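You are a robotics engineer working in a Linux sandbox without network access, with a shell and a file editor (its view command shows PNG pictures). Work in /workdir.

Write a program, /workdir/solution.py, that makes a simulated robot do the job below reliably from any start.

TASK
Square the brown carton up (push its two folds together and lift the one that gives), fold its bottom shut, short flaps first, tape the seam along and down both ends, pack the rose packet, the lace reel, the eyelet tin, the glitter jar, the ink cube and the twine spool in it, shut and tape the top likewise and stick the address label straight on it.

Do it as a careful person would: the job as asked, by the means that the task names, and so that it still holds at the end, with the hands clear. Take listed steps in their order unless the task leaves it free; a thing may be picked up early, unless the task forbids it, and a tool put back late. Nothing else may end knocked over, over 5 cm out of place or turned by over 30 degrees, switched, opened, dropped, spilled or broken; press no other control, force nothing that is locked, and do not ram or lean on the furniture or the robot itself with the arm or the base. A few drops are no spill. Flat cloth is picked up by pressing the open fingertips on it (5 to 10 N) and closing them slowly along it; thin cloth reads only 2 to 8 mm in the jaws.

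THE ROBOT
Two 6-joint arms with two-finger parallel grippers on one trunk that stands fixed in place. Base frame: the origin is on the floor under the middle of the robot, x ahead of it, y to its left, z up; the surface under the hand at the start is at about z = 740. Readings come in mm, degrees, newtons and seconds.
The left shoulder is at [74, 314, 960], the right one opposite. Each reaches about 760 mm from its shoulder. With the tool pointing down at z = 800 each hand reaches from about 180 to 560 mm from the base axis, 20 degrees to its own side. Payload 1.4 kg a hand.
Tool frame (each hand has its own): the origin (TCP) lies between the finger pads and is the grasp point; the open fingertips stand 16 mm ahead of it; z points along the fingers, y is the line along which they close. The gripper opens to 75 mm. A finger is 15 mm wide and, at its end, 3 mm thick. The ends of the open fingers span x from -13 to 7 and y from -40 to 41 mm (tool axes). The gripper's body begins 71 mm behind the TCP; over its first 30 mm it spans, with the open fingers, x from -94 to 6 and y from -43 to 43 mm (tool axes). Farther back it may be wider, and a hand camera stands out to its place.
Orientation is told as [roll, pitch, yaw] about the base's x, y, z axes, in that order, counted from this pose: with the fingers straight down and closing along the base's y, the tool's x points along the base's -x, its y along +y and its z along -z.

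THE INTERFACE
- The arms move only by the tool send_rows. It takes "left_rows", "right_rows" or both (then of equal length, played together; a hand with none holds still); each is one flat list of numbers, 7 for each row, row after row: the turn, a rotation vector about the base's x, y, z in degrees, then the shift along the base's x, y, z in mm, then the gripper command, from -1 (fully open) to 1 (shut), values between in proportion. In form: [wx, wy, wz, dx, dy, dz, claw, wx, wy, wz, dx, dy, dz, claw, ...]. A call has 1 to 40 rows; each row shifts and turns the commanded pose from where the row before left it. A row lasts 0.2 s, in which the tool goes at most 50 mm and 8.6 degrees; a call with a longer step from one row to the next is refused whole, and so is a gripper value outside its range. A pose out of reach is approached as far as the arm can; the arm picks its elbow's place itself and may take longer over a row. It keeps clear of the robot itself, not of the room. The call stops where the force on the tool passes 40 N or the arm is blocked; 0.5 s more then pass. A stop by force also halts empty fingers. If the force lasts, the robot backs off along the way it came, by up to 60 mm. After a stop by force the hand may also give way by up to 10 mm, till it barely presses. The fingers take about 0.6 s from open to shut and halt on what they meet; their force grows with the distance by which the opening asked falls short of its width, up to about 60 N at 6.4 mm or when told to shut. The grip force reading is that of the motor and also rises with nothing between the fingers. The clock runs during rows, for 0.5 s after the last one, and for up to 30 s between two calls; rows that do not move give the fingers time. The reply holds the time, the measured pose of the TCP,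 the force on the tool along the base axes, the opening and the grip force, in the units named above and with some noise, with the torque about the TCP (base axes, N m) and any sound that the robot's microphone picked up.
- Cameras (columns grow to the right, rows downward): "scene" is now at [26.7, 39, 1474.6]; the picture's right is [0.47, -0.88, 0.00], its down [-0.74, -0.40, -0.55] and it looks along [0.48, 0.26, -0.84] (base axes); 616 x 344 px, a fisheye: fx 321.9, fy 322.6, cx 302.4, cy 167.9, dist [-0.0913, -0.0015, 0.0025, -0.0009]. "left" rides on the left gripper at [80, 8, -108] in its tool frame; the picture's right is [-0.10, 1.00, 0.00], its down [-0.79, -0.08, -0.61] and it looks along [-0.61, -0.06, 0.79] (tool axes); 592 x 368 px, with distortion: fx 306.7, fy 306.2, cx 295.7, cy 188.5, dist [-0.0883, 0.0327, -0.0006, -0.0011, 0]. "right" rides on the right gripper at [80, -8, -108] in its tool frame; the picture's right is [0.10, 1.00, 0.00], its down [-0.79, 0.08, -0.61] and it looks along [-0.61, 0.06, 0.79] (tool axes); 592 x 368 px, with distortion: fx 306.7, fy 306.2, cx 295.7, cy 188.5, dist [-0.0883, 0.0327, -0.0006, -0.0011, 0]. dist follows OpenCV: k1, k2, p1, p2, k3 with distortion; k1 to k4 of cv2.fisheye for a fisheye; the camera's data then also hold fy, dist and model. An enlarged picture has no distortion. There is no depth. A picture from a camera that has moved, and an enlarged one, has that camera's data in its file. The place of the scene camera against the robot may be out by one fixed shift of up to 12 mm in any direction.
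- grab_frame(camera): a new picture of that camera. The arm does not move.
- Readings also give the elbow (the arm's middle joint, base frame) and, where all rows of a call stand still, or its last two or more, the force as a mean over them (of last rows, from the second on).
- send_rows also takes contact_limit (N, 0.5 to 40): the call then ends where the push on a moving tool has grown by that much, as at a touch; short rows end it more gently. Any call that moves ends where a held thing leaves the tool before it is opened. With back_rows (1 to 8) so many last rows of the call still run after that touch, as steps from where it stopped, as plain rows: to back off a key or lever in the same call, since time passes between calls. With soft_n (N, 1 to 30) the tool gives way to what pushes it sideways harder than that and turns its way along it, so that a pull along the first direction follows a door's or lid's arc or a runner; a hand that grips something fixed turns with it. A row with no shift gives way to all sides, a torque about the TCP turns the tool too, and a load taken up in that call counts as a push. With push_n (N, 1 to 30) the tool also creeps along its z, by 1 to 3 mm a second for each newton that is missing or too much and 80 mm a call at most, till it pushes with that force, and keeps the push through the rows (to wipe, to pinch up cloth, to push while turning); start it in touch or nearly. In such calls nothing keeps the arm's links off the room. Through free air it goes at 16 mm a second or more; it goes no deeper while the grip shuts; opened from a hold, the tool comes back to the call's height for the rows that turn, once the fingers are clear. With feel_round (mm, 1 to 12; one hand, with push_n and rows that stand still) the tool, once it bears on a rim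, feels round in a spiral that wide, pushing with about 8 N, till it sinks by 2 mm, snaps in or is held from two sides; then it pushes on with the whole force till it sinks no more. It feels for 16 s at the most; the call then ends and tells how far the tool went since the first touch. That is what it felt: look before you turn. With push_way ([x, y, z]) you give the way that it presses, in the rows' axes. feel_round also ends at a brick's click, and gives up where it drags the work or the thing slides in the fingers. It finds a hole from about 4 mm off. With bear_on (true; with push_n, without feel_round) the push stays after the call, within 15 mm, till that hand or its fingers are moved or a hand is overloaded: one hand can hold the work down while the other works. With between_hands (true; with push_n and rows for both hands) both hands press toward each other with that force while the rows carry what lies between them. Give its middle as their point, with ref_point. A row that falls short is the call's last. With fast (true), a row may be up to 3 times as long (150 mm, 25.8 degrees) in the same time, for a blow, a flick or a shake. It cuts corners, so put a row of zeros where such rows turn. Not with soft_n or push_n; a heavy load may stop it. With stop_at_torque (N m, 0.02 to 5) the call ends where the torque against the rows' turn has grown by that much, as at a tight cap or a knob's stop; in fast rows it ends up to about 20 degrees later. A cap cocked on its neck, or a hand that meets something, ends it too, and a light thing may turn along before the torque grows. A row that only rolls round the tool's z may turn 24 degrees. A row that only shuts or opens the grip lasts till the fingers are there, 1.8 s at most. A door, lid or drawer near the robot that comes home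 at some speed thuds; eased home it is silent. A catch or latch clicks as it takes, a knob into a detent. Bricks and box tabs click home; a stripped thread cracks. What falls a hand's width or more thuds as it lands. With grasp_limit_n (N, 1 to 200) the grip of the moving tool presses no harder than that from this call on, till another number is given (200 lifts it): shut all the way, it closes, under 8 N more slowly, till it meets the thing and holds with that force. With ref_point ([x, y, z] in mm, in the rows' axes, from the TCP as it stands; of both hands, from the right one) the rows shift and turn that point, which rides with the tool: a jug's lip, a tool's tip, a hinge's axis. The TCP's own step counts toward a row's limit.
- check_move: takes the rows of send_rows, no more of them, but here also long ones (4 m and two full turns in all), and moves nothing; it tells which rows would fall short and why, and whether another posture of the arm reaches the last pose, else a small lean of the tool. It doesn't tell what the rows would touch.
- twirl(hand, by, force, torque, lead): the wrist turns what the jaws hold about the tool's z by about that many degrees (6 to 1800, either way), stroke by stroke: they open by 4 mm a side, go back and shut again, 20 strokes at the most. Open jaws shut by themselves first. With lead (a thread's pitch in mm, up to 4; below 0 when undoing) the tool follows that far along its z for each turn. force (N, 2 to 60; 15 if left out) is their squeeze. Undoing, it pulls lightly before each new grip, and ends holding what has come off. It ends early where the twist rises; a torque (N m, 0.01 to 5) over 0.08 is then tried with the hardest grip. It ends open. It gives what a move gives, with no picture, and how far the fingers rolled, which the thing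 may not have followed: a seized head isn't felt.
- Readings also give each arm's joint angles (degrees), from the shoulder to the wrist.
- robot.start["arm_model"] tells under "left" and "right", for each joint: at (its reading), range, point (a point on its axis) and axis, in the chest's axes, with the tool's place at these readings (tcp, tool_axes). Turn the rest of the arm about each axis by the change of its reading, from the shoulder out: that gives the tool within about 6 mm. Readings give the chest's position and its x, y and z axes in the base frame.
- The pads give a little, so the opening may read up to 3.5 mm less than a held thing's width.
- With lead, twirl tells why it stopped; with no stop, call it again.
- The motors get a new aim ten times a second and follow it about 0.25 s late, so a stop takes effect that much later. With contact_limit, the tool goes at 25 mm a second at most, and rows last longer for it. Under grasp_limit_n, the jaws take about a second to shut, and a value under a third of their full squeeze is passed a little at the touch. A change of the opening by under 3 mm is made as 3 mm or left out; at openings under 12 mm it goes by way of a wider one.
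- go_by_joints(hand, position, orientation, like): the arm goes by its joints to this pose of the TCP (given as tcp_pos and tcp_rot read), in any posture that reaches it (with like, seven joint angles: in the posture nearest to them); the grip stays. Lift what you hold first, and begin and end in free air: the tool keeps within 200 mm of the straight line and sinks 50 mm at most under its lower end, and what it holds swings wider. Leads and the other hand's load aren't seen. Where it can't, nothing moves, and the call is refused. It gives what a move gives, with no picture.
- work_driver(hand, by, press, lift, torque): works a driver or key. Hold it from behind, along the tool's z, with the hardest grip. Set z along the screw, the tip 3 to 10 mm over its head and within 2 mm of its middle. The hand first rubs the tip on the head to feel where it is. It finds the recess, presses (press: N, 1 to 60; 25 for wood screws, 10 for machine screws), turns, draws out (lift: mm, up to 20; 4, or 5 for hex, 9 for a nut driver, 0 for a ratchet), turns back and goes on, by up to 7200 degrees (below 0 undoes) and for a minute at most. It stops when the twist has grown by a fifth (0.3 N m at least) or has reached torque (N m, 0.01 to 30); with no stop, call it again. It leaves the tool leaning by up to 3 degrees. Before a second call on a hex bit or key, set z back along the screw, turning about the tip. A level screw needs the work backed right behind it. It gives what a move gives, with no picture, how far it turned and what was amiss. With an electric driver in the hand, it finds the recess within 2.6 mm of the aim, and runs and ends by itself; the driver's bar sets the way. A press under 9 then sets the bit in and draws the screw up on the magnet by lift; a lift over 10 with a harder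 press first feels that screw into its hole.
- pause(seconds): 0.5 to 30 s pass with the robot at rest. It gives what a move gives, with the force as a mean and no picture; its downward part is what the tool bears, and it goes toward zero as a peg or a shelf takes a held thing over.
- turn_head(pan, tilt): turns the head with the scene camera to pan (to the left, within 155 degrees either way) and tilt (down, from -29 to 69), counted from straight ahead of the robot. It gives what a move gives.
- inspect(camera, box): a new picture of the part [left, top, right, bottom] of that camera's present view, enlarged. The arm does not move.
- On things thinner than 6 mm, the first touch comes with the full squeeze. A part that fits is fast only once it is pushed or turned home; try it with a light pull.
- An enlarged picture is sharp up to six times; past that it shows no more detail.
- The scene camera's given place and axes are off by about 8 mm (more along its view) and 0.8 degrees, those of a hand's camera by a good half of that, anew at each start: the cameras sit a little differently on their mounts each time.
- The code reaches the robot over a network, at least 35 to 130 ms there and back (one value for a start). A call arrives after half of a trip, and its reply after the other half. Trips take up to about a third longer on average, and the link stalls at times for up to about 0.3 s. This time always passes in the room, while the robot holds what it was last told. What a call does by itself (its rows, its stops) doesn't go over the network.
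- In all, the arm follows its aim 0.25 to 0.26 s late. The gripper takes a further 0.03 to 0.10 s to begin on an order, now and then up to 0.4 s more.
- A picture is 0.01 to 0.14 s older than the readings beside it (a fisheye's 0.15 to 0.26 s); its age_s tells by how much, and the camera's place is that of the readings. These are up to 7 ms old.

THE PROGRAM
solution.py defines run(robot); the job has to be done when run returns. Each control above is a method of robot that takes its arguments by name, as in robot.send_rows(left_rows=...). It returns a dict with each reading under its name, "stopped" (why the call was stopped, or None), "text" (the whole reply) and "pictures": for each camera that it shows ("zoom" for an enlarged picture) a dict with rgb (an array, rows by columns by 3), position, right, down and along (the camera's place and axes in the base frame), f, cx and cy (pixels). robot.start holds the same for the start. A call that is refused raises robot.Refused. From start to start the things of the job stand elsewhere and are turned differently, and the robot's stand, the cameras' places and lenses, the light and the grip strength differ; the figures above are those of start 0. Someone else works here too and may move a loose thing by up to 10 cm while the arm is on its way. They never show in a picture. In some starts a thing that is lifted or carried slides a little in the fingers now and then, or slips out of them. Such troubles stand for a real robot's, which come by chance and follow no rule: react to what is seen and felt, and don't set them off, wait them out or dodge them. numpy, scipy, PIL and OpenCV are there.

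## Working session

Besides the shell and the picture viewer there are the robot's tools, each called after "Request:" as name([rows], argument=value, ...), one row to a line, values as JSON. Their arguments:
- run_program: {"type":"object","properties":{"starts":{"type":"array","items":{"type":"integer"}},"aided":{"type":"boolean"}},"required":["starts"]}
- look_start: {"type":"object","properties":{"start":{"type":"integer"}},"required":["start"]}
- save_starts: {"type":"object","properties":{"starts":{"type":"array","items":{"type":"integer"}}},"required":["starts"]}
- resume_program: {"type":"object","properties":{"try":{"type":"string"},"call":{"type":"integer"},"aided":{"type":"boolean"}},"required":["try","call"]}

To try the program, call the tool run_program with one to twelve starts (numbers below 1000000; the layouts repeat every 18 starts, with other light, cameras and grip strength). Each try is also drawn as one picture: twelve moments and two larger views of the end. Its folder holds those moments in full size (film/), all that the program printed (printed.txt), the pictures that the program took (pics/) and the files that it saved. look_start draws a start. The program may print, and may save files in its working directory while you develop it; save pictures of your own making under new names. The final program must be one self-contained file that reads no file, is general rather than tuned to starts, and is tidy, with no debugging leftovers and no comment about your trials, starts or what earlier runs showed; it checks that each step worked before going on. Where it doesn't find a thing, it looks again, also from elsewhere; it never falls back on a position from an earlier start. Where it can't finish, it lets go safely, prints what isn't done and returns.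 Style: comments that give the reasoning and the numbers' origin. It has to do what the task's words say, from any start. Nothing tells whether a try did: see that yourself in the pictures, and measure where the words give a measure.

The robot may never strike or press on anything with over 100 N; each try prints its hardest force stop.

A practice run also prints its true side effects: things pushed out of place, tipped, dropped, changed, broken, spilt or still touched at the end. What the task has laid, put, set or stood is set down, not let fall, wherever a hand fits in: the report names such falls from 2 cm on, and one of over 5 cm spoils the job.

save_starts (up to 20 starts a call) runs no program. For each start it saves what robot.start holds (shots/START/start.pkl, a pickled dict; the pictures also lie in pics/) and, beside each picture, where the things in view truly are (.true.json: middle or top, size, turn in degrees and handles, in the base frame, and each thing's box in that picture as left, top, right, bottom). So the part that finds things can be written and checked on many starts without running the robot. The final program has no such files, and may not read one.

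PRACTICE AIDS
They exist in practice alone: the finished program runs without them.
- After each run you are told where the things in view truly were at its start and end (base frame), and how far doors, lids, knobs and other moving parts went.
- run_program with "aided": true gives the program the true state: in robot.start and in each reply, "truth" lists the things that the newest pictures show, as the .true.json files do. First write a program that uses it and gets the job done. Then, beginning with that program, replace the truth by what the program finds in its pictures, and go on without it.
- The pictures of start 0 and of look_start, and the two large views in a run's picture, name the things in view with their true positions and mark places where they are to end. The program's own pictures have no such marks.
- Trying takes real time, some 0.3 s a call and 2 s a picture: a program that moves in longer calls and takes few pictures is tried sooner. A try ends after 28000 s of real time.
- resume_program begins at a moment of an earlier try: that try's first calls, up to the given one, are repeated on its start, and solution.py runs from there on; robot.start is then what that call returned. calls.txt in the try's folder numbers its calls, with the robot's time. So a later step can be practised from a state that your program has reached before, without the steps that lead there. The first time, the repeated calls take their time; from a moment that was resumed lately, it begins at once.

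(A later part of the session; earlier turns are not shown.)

View /tmp/a.png

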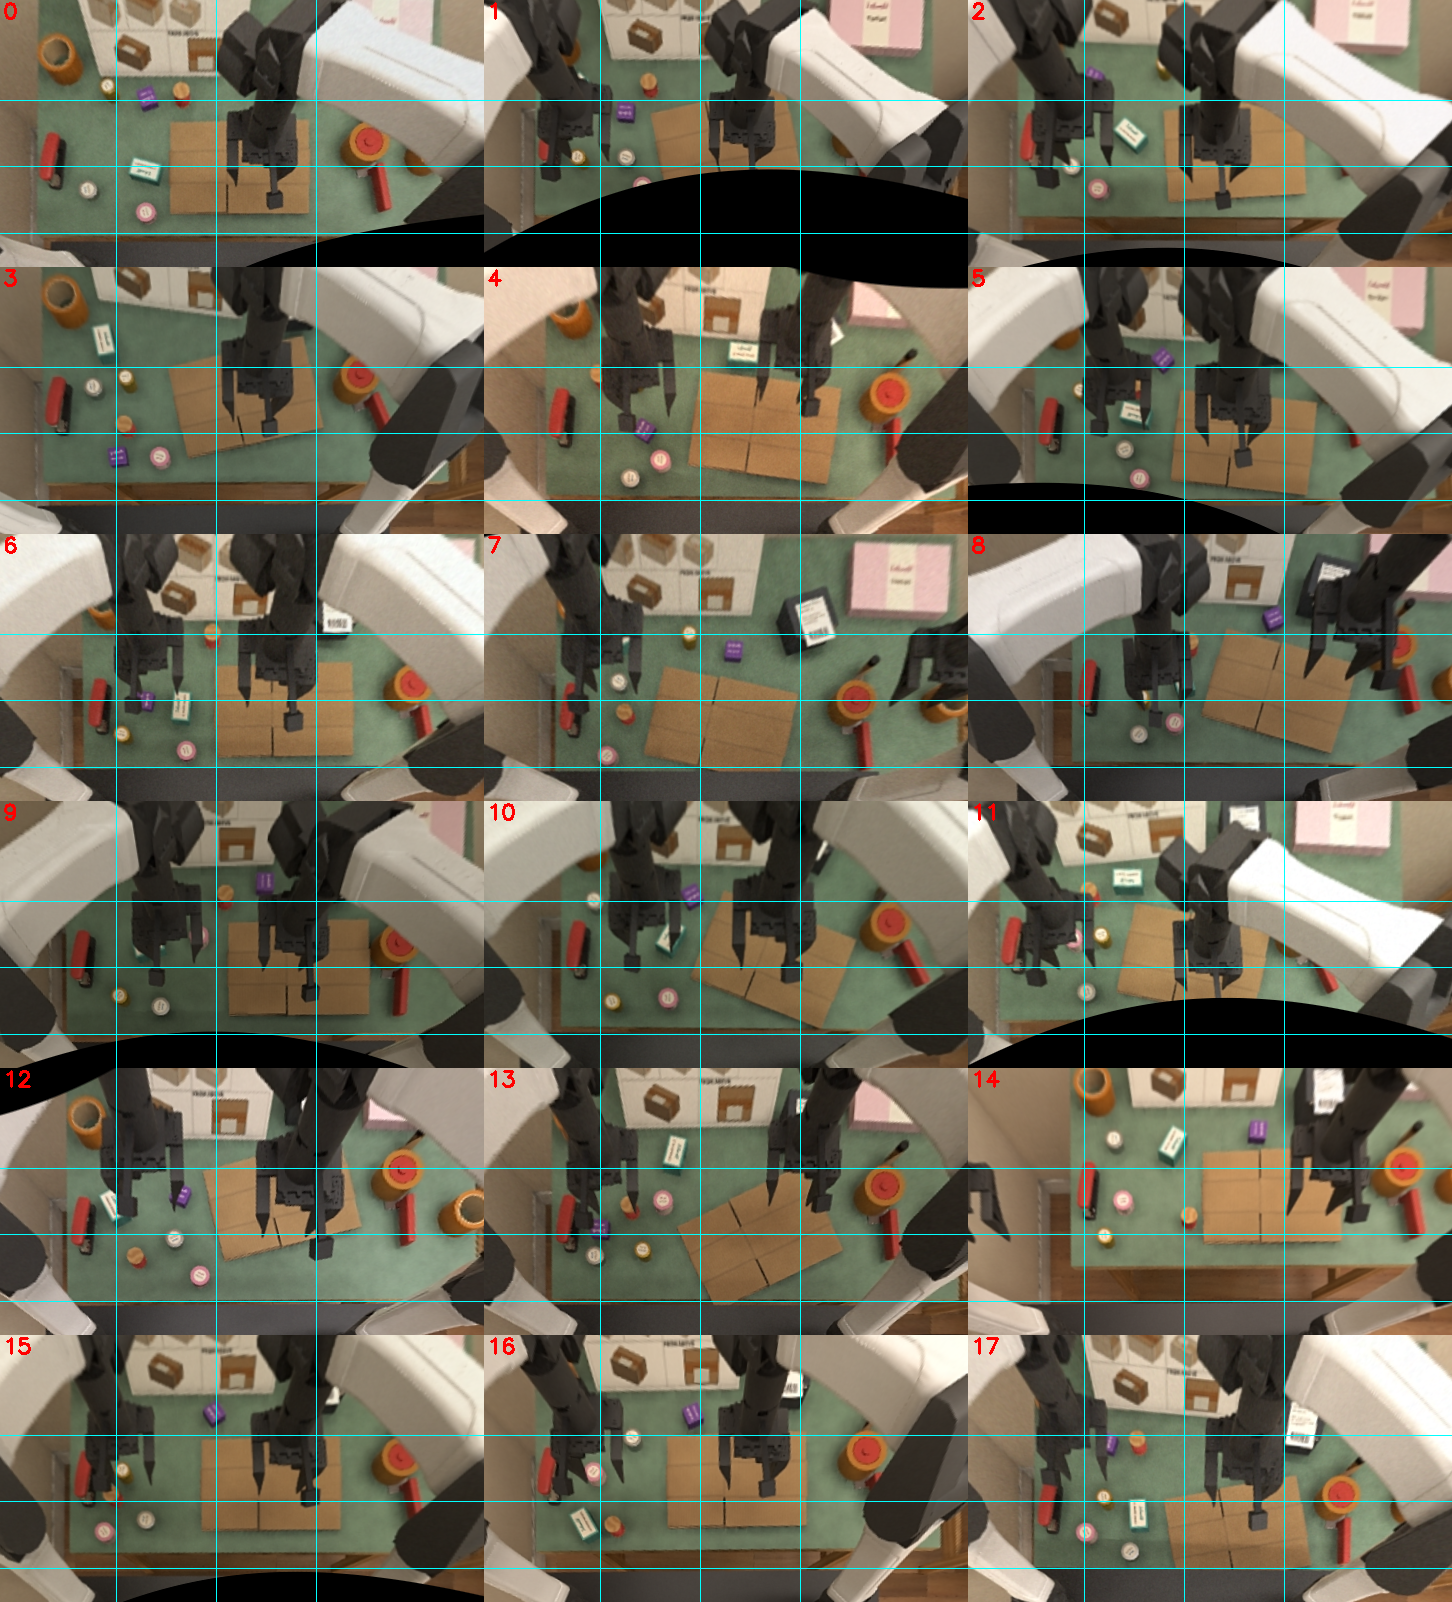

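```bash
cd /workdir; ls dev; wc -l dev/*.py
```

```text
ba0.py
ba1.py
ba2.py
ba3.py
base.py
bodyfit.py
cal0.py
cal1.py
cal2.py
e1.py
e10.py
e11.py
e12.py
e13.py
e14.py
e15.py
e16.py
e17.py
e18.py
e19.py
e2.py
e20.py
e21.py
e22.py
e23.py
e24.py
e25.py
e26.py
e27.py
e28.py
e29.py
e3.py
e4.py
e5.py
e6.py
e7.py
e8.py
e9.py
last.sh
mk.sh
mont.py
   37 dev/ba0.py
   73 dev/ba1.py
   34 dev/ba2.py
   34 dev/ba3.py
  161 dev/base.py
   42 dev/bodyfit.py
  134 dev/cal0.py
   81 dev/cal1.py
   35 dev/cal2.py
   33 dev/e1.py
   19 dev/e10.py
   16 dev/e11.py
   15 dev/e12.py
   16 dev/e13.py
   29 dev/e14.py
   16 dev/e15.py
   19 dev/e16.py
   30 dev/e17.py
   20 dev/e18.py
   14 dev/e19.py
   23 dev/e2.py
   17 dev/e20.py
   10 dev/e21.py
   24 dev/e22.py
   26 dev/e23.py
   13 dev/e24.py
   12 dev/e25.py
   12 dev/e26.py
   22 dev/e27.py
   28 dev/e28.py
   15 dev/e29.py
   18 dev/e3.py
   11 dev/e4.py
   18 dev/e5.py
   11 dev/e6.py
   19 dev/e7.py
   16 dev/e8.py
   27 dev/e9.py
   13 dev/mont.py
 1193 total
```

```bash
cd /workdir/dev; cat base.py; cat cal0.py
```

```text
import numpy as np, json, pickle, cv2, time
from scipy.spatial.transform import Rotation as Rot
np.set_printoptions(precision=1,suppress=True,linewidth=170)
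A=lambda *v: np.array(v,float)
EX,EY,EZ=np.eye(3)
DOWN=np.diag([-1.,1,-1])
def rot(axis,deg):
    axis=np.asarray(axis,float); return Rot.from_rotvec(axis/np.linalg.norm(axis)*np.radians(deg)).as_matrix()
def rvec(R): return np.degrees(Rot.from_matrix(R).as_rotvec())
def from_rvec(v): return Rot.from_rotvec(np.radians(v)).as_matrix()
def rpy(r,p,y): return Rot.from_euler('xyz',[r,p,y],degrees=True).as_matrix()@DOWN
def to_rpy(R): return Rot.from_matrix(R@DOWN).as_euler('xyz',degrees=True)
def unit(v): v=np.asarray(v,float); return v/np.linalg.norm(v)
def frame(z,x=None,y=None):
    z=unit(z)
    if x is not None:
        x=unit(x-np.dot(x,z)*z); y=np.cross(z,x)
    else:
        y=unit(y-np.dot(y,z)*z); x=np.cross(y,z)
    return np.c_[x,y,z]
SIDE={'left':1,'right':-1}
LO=A(-148,-88,2,-88,2,-118); HI=A(173,118,175,88,178,118)
Q0=A(0,0,90,0,90,0)
TOOL0=np.array([[0,0,1.],[0,1,0],[-1,0,0]])
def chain(h,q):
    s=SIDE[h]
    P=np.array([[60,300*s,919],[80,300*s,960],[80,300*s,1224],[325,300*s,1284],[399,300*s,1284],[434,300*s,1284],[565.3,300*s,1240]],float)
    X=np.array([[0,0,-s],[0,1,0],[0,1,0],[0,1,0],[0,0,s],[-s,0,0]],float)
    R=np.eye(3); p=P[0]; pts=[];axes=[];Rs=[]
    for i in range(6):
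        pts.append(p); axes.append(R@X[i])
        R=R@rot(X[i],q[i]-Q0[i]); Rs.append(R); p=p+R@(P[i+1]-P[i])
    return p,R@TOOL0,np.array(pts),np.array(axes),Rs
def fk(h,q): return chain(h,q)[:2]
def ik(h,p,R):
    s=SIDE[h]
    W=p-166.3*R[:,2]-44*R[:,0]-A(60,300*s,960)
    a=np.arctan2(W[1],W[0]); Rz=rot(EZ,np.degrees(a)); z=Rz.T@R[:,2]
    psi=np.arcsin(np.clip(z[1],-1,1)); phi=np.arctan2(-z[2],z[0])
    if phi<-np.pi/2: phi+=2*np.pi
    u=np.hypot(W[0],W[1])-20-74*np.cos(phi); v=W[2]+74*np.sin(phi)
    l1,l2=264.,np.hypot(245,60); b=np.arctan2(60,245)
    c=(u*u+v*v-l1*l1-l2*l2)/(2*l1*l2)
    e=np.arccos(np.clip(c,-1,1))
    q2=np.arctan2(u,v)-np.arctan2(l2*np.sin(e),l1+l2*np.cos(e)); q3=e+b
    q4=phi-q2-(q3-np.pi/2)
    M=(Rz@rot(EY,np.degrees(phi))@rot(EZ,np.degrees(psi))).T@R@TOOL0.T
    q6=np.arctan2(M[2,1],M[1,1])
    q=np.degrees(A(-s*a,q2,q3,q4,np.pi/2+s*psi,-s*q6))
    margin=min((q-LO).min(),(HI-q).min(),(l1+l2-np.hypot(u,v))*0.5)
    return q,margin
def six(j): j=np.array(j,float); return np.delete(j,2)

class Bot:
    def __init__(s,robot):
        s.r=robot; s.last=robot.start; s.truth=robot.start.get('truth')
        s.cmd={h:s.pose(h) for h in SIDE}
        s.claw={h:(1-2*s.last[h+'_gripper_width']/75) for h in SIDE}
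        for h in SIDE:
            if s.last[h+'_grasp_force']>3: s.claw[h]=1.
            s.claw[h]=float(np.clip(s.claw[h],-1,1))
        s.log=[]
    def pose(s,h): return np.array(s.last[h+'_tcp_pos']),rpy(*s.last[h+'_tcp_rot'])
    def q(s,h): return six(s.last[h+'_joint angles'])
    def take(s,r):
        if 'clock' in r: s.last=r
        for l in r.get('text','').split('\n'):
            if 'heard' in l: print('  !',l[:200])
        if r.get('truth'): s.truth=r['truth']
        return r
    def T(s,name):
        for t in s.truth:
            if t['name']==name: return t
    def show(s,tag='',hands=SIDE):
        for h in hands:
            p,R=s.pose(h)
            print(tag,'t%.0f'%s.last['clock'],h[0],p,to_rpy(R),'err',p-s.cmd[h][0],rvec(R@s.cmd[h][1].T),'F',s.last[h+'_wrist_force'],'w',s.last[h+'_gripper_width'],s.last[h+'_grasp_force'],s.last['stopped'] or '')
    def play(s,paths,**kw):
        "paths: hand -> list of (p,R,claw)"
        n=max(len(v) for v in paths.values())
        for i0 in range(0,n,40):
            args={}
            for h,v in paths.items():
                v=v+[v[-1]]*(n-len(v)); rows=[]; p0,R0=s.cmd[h]
                for p,R,c in v[i0:i0+40]:
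                    rows+=[*rvec(R@R0.T),*(p-p0),c]; p0,R0=p,R
                args[h+'_rows']=[round(float(x),3) for x in rows]; s.cmd[h]=(p0,R0); s.claw[h]=c
            r=s.take(s.r.send_rows(**args,**kw))
            for l in r['text'].split('\n'):
                if 'out of reach' in l: print('  !',l[:200])
            if r['stopped'] or 'out of reach' in r['text']:
                print('  stopped:',r['stopped'])
                for h in paths: s.cmd[h]=s.pose(h)
                return False
        return True
    def line(s,h,p=None,R=None,claw=None,step=30,turn=6,start=None,n=None):
        p0,R0=start or s.cmd[h]
        p=p0 if p is None else np.array(p,float); R=R0 if R is None else R
        claw=s.claw[h] if claw is None else claw
        v=rvec(R@R0.T); n=n or int(max(1,np.ceil(np.linalg.norm(p-p0)/step),np.ceil(np.linalg.norm(v)/turn)))
        return [(p0+(p-p0)*t,from_rvec(v*t)@R0,claw) for t in np.arange(1,n+1)/n]
    def swing(s,h,p,R,claw=None,step=35,turn=7):
        q0,_=ik(h,*s.cmd[h]); q1,m=ik(h,np.array(p,float),R)
        if m<0: print('  unreachable',h,p,q1,m)
        claw=s.claw[h] if claw is None else claw
        P=[fk(h,q0+(q1-q0)*t) for t in np.linspace(0,1,11)]
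        n=int(max(1,np.ceil(10*max(max(np.linalg.norm(a[0]-b[0])/step,np.linalg.norm(rvec(a[1]@b[1].T))/turn) for a,b in zip(P,P[1:])))))
        return [(*fk(h,q0+(q1-q0)*t),claw) for t in np.arange(1,n+1)/n]
    def go(s,h,p=None,R=None,claw=None,step=30,turn=6,**kw): return s.play({h:s.line(h,p,R,claw,step,turn)},**kw)
    def jgo(s,h,p,R,claw=None,**kw): return s.play({h:s.swing(h,p,R,claw)},**kw)
    def by(s,h,d,**kw): return s.go(h,s.cmd[h][0]+np.array(d,float),**kw)
    def grip(s,h,c,n=4,**kw): return s.play({h:[(*s.cmd[h],c)]*n},**kw)
    def pic(s,cam,box=None,tag=None):
        r=s.take(s.r.inspect(camera=cam,box=[int(b) for b in box]) if box is not None else s.r.grab_frame(camera=cam))
        p=r['pictures']['zoom' if box is not None else cam]
        s.log.append(dict(cam=cam,tag=tag,pic=p,q={h:s.q(h) for h in SIDE},truth=r.get('truth'),last={k:v for k,v in s.last.items() if k not in('pictures','truth','text')}))
        if tag: cv2.imwrite(tag+'.png',p['rgb'][...,::-1])
        return p
    def save(s,name='log.pkl'): pickle.dump(s.log,open(name,'wb'))
    def head(s,pan,tilt): s.take(s.r.turn_head(pan=pan,tilt=tilt))
    def zoom(s,P,size,cam='scene',tag=None,ref=None):
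        c=ref or s.pic(cam); P=np.array(P,float); u=project(c,P[None])[0]; w=size/2*c['f']/np.linalg.norm(P-c['position'])
        H,W=c['rgb'].shape[:2]
        return s.pic(cam,[max(0,u[0]-w),max(0,u[1]-w),min(W,u[0]+w),min(H,u[1]+w)],tag)
def project(c,P):
    X=(np.asarray(P,float)-c['position'])@np.c_[c['right'],c['down'],c['along']]
    x=X[...,0]/X[...,2];y=X[...,1]/X[...,2]; r2=x*x+y*y
    if c.get('model')=='fisheye':
        k=c['dist'];r=np.sqrt(r2)+1e-12;t=np.arctan(r);g=t*(1+k[0]*t**2+k[1]*t**4+k[2]*t**6+k[3]*t**8)/r;x,y=x*g,y*g
    elif 'dist' in c:
        k=c['dist'];g=1+k[0]*r2+k[1]*r2**2+k[4]*r2**3
        x,y=x*g+2*k[2]*x*y+k[3]*(r2+2*x*x),y*g+k[2]*(r2+2*y*y)+2*k[3]*x*y
    return np.stack([c['cx']+c['f']*x,c['cy']+c.get('fy',c['f'])*y],-1)
def normed(c,uv):
    uv=np.asarray(uv,float).reshape(-1,1,2)
    K=np.array([[c['f'],0,c['cx']],[0,c.get('fy',c['f']),c['cy']],[0,0,1]])
    if c.get('model')=='fisheye': n=cv2.fisheye.undistortPoints(uv,K,np.array(c['dist'],float))
    else: n=cv2.undistortPointsIter(uv,K,np.array(c.get('dist',[0]*5),float),None,None,(3,30,1e-9))
    return n.reshape(-1,2)
def rays(c,uv):
    n=normed(c,uv); return np.c_[n,np.ones(len(n))]@np.array([c['right'],c['down'],c['along']])
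def on_plane(c,uv,z):
    d=rays(c,uv); return c['position']+d*((z-c['position'][2])/d[:,2])[:,None]
def look_pose(h,cam_pos,target,up=EZ,roll=0):
    s=SIDE[h]
    C=np.array([[-.1*s,1,0],[-.79,-.08*s,-.61],[-.61,-.06*s,.79]]).T
    U,_,V=np.linalg.svd(C);C=U@V
    al=unit(np.array(target,float)-cam_pos)
    out=unit(A(cam_pos[0]-60,cam_pos[1]-300*s,0))
    dn=unit(out+EZ*1.0-np.dot(out+EZ*1.0,al)*al); dn=rot(al,roll)@dn
    R=np.c_[np.cross(dn,al),dn,al]@C.T
    return np.array(cam_pos,float)-R@A(80,8*s,-108),R
def body(h,q):
    p,R,P,Ax,Rs=chain(h,q); T=lambda *v:p+R@A(*v)
    M=np.array([(P[2]+P[3])/2,P[3],P[4],P[5],T(-44,0,-110),T(80,8*SIDE[h],-108),T(-90,0,-60),T(0,0,16),T(-44,43,-70),T(-44,-43,-70)]); r=A(49,33,19,37,35,16,13,18,28,28)
    d=np.stack([M[:,0]-174,M[:,2]-853],-1); box=np.linalg.norm(np.maximum(d,0),axis=-1)+np.minimum(d.max(-1),0)
    mast=np.hypot(M[:,0]+35,M[:,1])-32
    sh=np.linalg.norm(np.stack([np.hypot(M[:,0]-60,M[:,1]-300*SIDE[h]),np.maximum(M[:,2]-980,0)],-1),axis=-1)-66
    return (np.minimum(np.minimum(box,mast),sh)-r).min()
def room(h,tip,R):
    q,m=ik(h,np.array(tip,float)-16*R[:,2],R); return round(m),round(body(h,q))
def tau(h,q,load=0,at=None):
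    p,Rt,P,Ax,Rs=chain(h,q)
    ms=[(1,1.47,(P[1]+P[2])/2),(2,.98,(P[2]+P[3])/2),(3,.47,(P[3]+P[4])/2),(4,.4,P[4]*.3+P[5]*.7),(5,.8,p-100*Rt[:,2]-35*Rt[:,0])]
    return np.array([sum(np.dot(Ax[i],np.cross(c-P[i],-9.81*m*EZ))/1000 for k,m,c in ms if k>=i) for i in range(6)])
WARN=[0]
OFF={'left':A(-0.07,0.07,-1.38,-0.33,-0.4,-0.88),'right':A(-0.26,0.83,-1.81,1.46,0.74,-0.28)}
SAG={'left':A(0,.04,.13,.45,.48,0),'right':A(0,0,.13,.58,.16,0)}
def to_true(h,p,R):
    q,_=ik(h,p,R); return fk(h,q+OFF[h]+SAG[h]*tau(h,q))
def to_read(h,p,R):
    q,m=ik(h,p,R); 
    if m<-1 and time.time()-WARN[0]>1: print('  unreachable',h,p,q,m); WARN[0]=time.time()
    return fk(h,q-OFF[h]-SAG[h]*tau(h,q))
class CBot(Bot):
    def __init__(s,robot):
        Bot.__init__(s,robot); s.tc={h:to_true(h,*s.cmd[h]) for h in SIDE}
    def tplay(s,paths,**kw):
        ok=s.play({h:[(*to_read(h,p,R),c) for p,R,c in v] for h,v in paths.items()},**kw)
        for h,v in paths.items(): s.tc[h]=v[-1][:2] if ok else s.tp(h)
        return ok
    def tp(s,h): return to_true(h,*s.pose(h))
    def tl(s,h,tip=None,R=None,claw=None,step=30,turn=6,start=None,n=None):
        p0,R0=start or s.tc[h]; R=R0 if R is None else R
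        tip=p0+16*R0[:,2] if tip is None else np.array(tip,float)
        return [(p-16*r[:,2],r,c) for p,r,c in s.line(h,tip,R,claw,step,turn,(p0+16*R0[:,2],R0),n)]
    def ts(s,h,tip,R,claw=None):
        return [(*to_true(h,p,r),c) for p,r,c in s.swing(h,*to_read(h,np.array(tip,float)-16*R[:,2],R),claw)]
    def tgo(s,h,tip=None,R=None,claw=None,step=30,turn=6,**kw): return s.tplay({h:s.tl(h,tip,R,claw,step,turn)},**kw)
    def tj(s,h,tip,R,claw=None,**kw): return s.tplay({h:s.ts(h,tip,R,claw)},**kw)
    def tip(s,h): p,R=s.tp(h); return p+16*R[:,2]
    def ctip(s,h): p,R=s.tc[h]; return p+16*R[:,2]
    def tby(s,h,d,**kw): return s.tgo(h,s.ctip(h)+np.array(d,float),**kw)
    def st(s,tag='',hands=(),pic=False):
        if pic: s.pic('scene',tag=tag)
        else: s.take(s.r.grab_frame(camera='scene'))
        c=s.T('brown carton'); o=[tag,'t%.0f'%s.last['clock']]
        if c: o+=[c['centre'],c['yaw'],c['tilt']]
        o+=[''.join(w[0] for w in t['name'].split()[2:])+'=%g'%t['now'] for t in s.truth if t['name'].startswith('brown carton') and 'now' in t and (abs(t['now'])>2) and t['name'][13:] not in ('back wall','left wall')]
        for h in hands: o+=['|',h[0],s.tip(h),'e',s.tip(h)-s.ctip(h),'F',s.last[h+'_wrist_force'],'w',s.last[h+'_gripper_width']]
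        print(*o)
PARK={h:fk(h,A(-65,0,85,80,90,0)) for h in SIDE}
def park(b,hands=SIDE):
    b.play({h:b.swing(h,*PARK[h]) for h in hands})
    for h in hands: b.tc[h]=to_true(h,*b.cmd[h])

import builtins
_out=open('out.txt','w')
def print(*a,**k): builtins.print(*a,file=_out,flush=True)
def jac(h,q,pt):
    p,R,P,Ax,_=chain(h,q)
    return np.array([np.r_[np.cross(Ax[i],pt-P[i])/1000,Ax[i]] for i in range(6)]).T
GIVE=A(.1,.1,.15,2.6,3.8,5)
def loaded(h,tip,R,F,claw=1):
    "true-frame command that rests at tip,R while the tip exerts F"
    q,m=ik(h,tip-16*R[:,2],R)
    if m<0: print('  unreachable',h,tip,q)
    return (*fk(h,q+GIVE*(jac(h,q,tip)[:3].T@np.array(F,float))),claw)
def lgo(b,goals,step=8,**kw):
    return b.tplay({h:[(p,R,g[2]) for p,R,_ in b.line(h,g[0],g[1],None,step,3,b.tc[h])] for h,g in goals.items()},**kw)
def tilt(b,h): return to_rpy(b.tp(h)[1])
def exact(b,h,tip,R=None,tol=1.,**kw):
    tip=np.array(tip,float); b.tgo(h,tip,R,**kw)
    for _ in range(3):
        e=b.tip(h)-tip
        if np.abs(e).max()<tol: break
        b.tby(h,-e*.9)
def cframe(b):
    c=b.T('brown carton'); a=np.radians(c['yaw']); U=A(np.cos(a),np.sin(a),0); V=np.cross(EZ,U); O=A(*c['centre'][:2],0)
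    return lambda u,v,z: O+u*U+v*V+z*EZ
def stand(b):
    "centre, long-axis yaw of the standing carton from the truth"
    b.take(b.r.grab_frame(camera='scene')); c=b.T('brown carton'); a=np.radians(c['yaw']); U=A(np.cos(a),np.sin(a),0)
    w=b.T('brown carton back wall')
    if w: C=(A(*c['centre'])+w['centre'])/2
    else: C=A(*c['centre'])+86.7*np.cross(EZ,U)*(1 if c['centre'][2]>850 else -1)
    return C*[1,1,0],U
def gun_tool(beta,flip): be=np.radians(beta); return frame(A(np.sin(be),0,-np.cos(be)),x=-EX*flip)
SEEN={'red tape gun':dict(handles=[[330,-449,769]],yaw=10)}
def gun(b):
    for cam in ('scene','right','left'):
        b.take(b.r.grab_frame(camera=cam)); t=b.T('red tape gun')
        if t: SEEN['red tape gun']=t; print('gun',t['centre'],t['handles'],t['yaw'],t['tilt'],t['foot_top_z']); break
    t=SEEN['red tape gun']; return A(*t['handles'][0]),rot(EZ,t['yaw'])
def leaned(yaw,t):
    "tool leaning t deg toward heading yaw, camera underneath"
    d=rot(EZ,yaw)@EX; t=np.radians(t); return frame(d*np.sin(t)-EZ*np.cos(t),x=-d)
class Gun:
    "gun in the right hand; rel = (origin, axes) in the tool frame"
    ROLLER=A(234,-33,0); COM=A(125,10,-5)
    def __init__(s,b,rel): s.b=b; s.o,s.M=rel
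    def now(s): p,R=s.b.tp('right'); return p+R@s.o,R@s.M
    def roller(s): O,G=s.now(); return O+G@s.ROLLER
    def cmd(s,roller,e,psi,F=(0,0,0)):
        G=rot(EZ,psi)@rot(EY,e)@rot(EX,90); O=roller-G@s.ROLLER; R=G@s.M.T; p=O-R@s.o
        q,m=ik('right',p,R)
        if m<0: print('  unreachable gun',q)
        t=jac('right',q,roller)[:3].T@np.array(F,float)+jac('right',q,O+G@s.COM)[:3].T@A(0,0,4.8)
        return (*fk('right',q+GIVE*t),1)
    def show(s,tag):
        O,G=s.now(); print('   ',tag,'roller',s.roller(),'e %.1f'%np.degrees(np.arcsin(-G[2,0])),'g3',G[:,2]*57.3,'F',s.b.last['right_wrist_force'],'w',s.b.last['right_gripper_width'])
Rk=rpy(0.8,22.6,-115.6); pk,Rk=to_true('right',A(318.5,-356.2,770.7),Rk)
REL=(Rk.T@(A(299,-395,769)-pk),Rk.T@rot(EZ,64))
class Stroke:
    def __init__(s,b,rel,C,U,top):
        s.b=b; s.g=Gun(b,rel); s.C=C+top*EZ; s.U=U; s.N=np.cross(EZ,U); s.psi=np.degrees(np.arctan2(U[1],U[0])); s.dn=0; s.w=np.zeros(3); s.ref=b.pic('scene'); s.hold=None; s.share=.7
    def P(s,a,z): return s.C+a*s.U+z*EZ
    def to(s,a,z,e,F=(0,0),tag=None,step=6,gain=.6,tilt=0):
        b=s.b; r=s.P(a,z); p,R,_=s.g.cmd(r,e,s.psi,F[0]*s.U+F[1]*EZ); M=from_rvec(s.w+tilt*s.U)
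        goal={'right':(r+M@(p-r)+s.dn*s.N,M@R,1)}
        if s.hold: goal['left']=loaded('left',s.hold[0],s.hold[1],-s.hold[2]*EZ-F[0]*s.U*s.share,s.hold[3])
        n=max(len(b.line(h,g[0],g[1],None,step,3,b.tc[h])) for h,g in goal.items())
        b.tplay({h:[(p,R,g[2]) for p,R,_ in b.line(h,g[0],g[1],start=b.tc[h],n=n)] for h,g in goal.items()})
        O,G=s.g.now(); d=s.g.roller()-s.C; err=np.degrees(np.cross(G[:,2],-s.N))+tilt*s.U; s.w+=gain*err; s.dn-=gain*(d@s.N)
        print('   %6.1f %5.1f %2d %-9s-> s %6.1f z %5.1f n %4.1f e %4.1f'%(a,z,e,F,d@s.U,d[2],d@s.N,np.degrees(np.arcsin(-G[2,0]))),'tilt',err[[0,2]],'F',b.last['right_wrist_force'],*(('L',b.tip('left')-s.hold[0],b.last['left_wrist_force']) if s.hold else ()))
        if tag: b.zoom(s.g.roller()+[0,0,10],260,tag=tag,ref=s.ref)
def far_look(b,C,z,tag):
    R=frame(rot(EY,-20)@-EZ,x=rot(EZ,63)@EX); b.tj('left',A(C[0]+150,170,1000),R,-1); b.tgo('left',A(C[0]+200,C[1]+150,z),R); b.pic('left',tag=tag); b.tgo('left',A(C[0]+150,170,1000))
def sq(h,c,N,ph,out=0,al=32):
    s=SIDE[h]; a=np.radians(al); U=np.cross(N,EZ); d=rot(N,ph)@U
    R=frame(-s*N*np.cos(a)+d*np.sin(a),x=-s*N); return c+s*(88+out)*N+3*R[:,0],R
def sql(b,c,N,ph,F,step=8,out=0):
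    goal={h:loaded(h,*sq(h,c,N,ph,out),-SIDE[h]*F*N,-1) for h in SIDE}
    n=max(len(b.line(h,g[0],g[1],None,step,4,b.tc[h])) for h,g in goal.items())
    return b.tplay({h:[(p,R,g[2]) for p,R,_ in b.line(h,g[0],g[1],start=b.tc[h],n=n)] for h,g in goal.items()})
def fresh(robot):
    b=CBot(robot)
    for h in SIDE:
        try: b.take(robot.go_by_joints(hand=h,position=b.last[h+'_tcp_pos'],orientation=b.last[h+'_tcp_rot']))
        except robot.Refused as e: print('refused',e)
    return b
def sq3(b,c,N,ph,F,step=8,out=0):
    goal={'right':loaded('right',*sq('right',c,N,ph,out,35),F*N,-.35),'left':loaded('left',*sq('left',c,N,75,out,40),-F*N,1)}
    n=max(len(b.line(h,g[0],g[1],None,step,4,b.tc[h])) for h,g in goal.items())
    return b.tplay({h:[(p,R,g[2]) for p,R,_ in b.line(h,g[0],g[1],start=b.tc[h],n=n)] for h,g in goal.items()})
```

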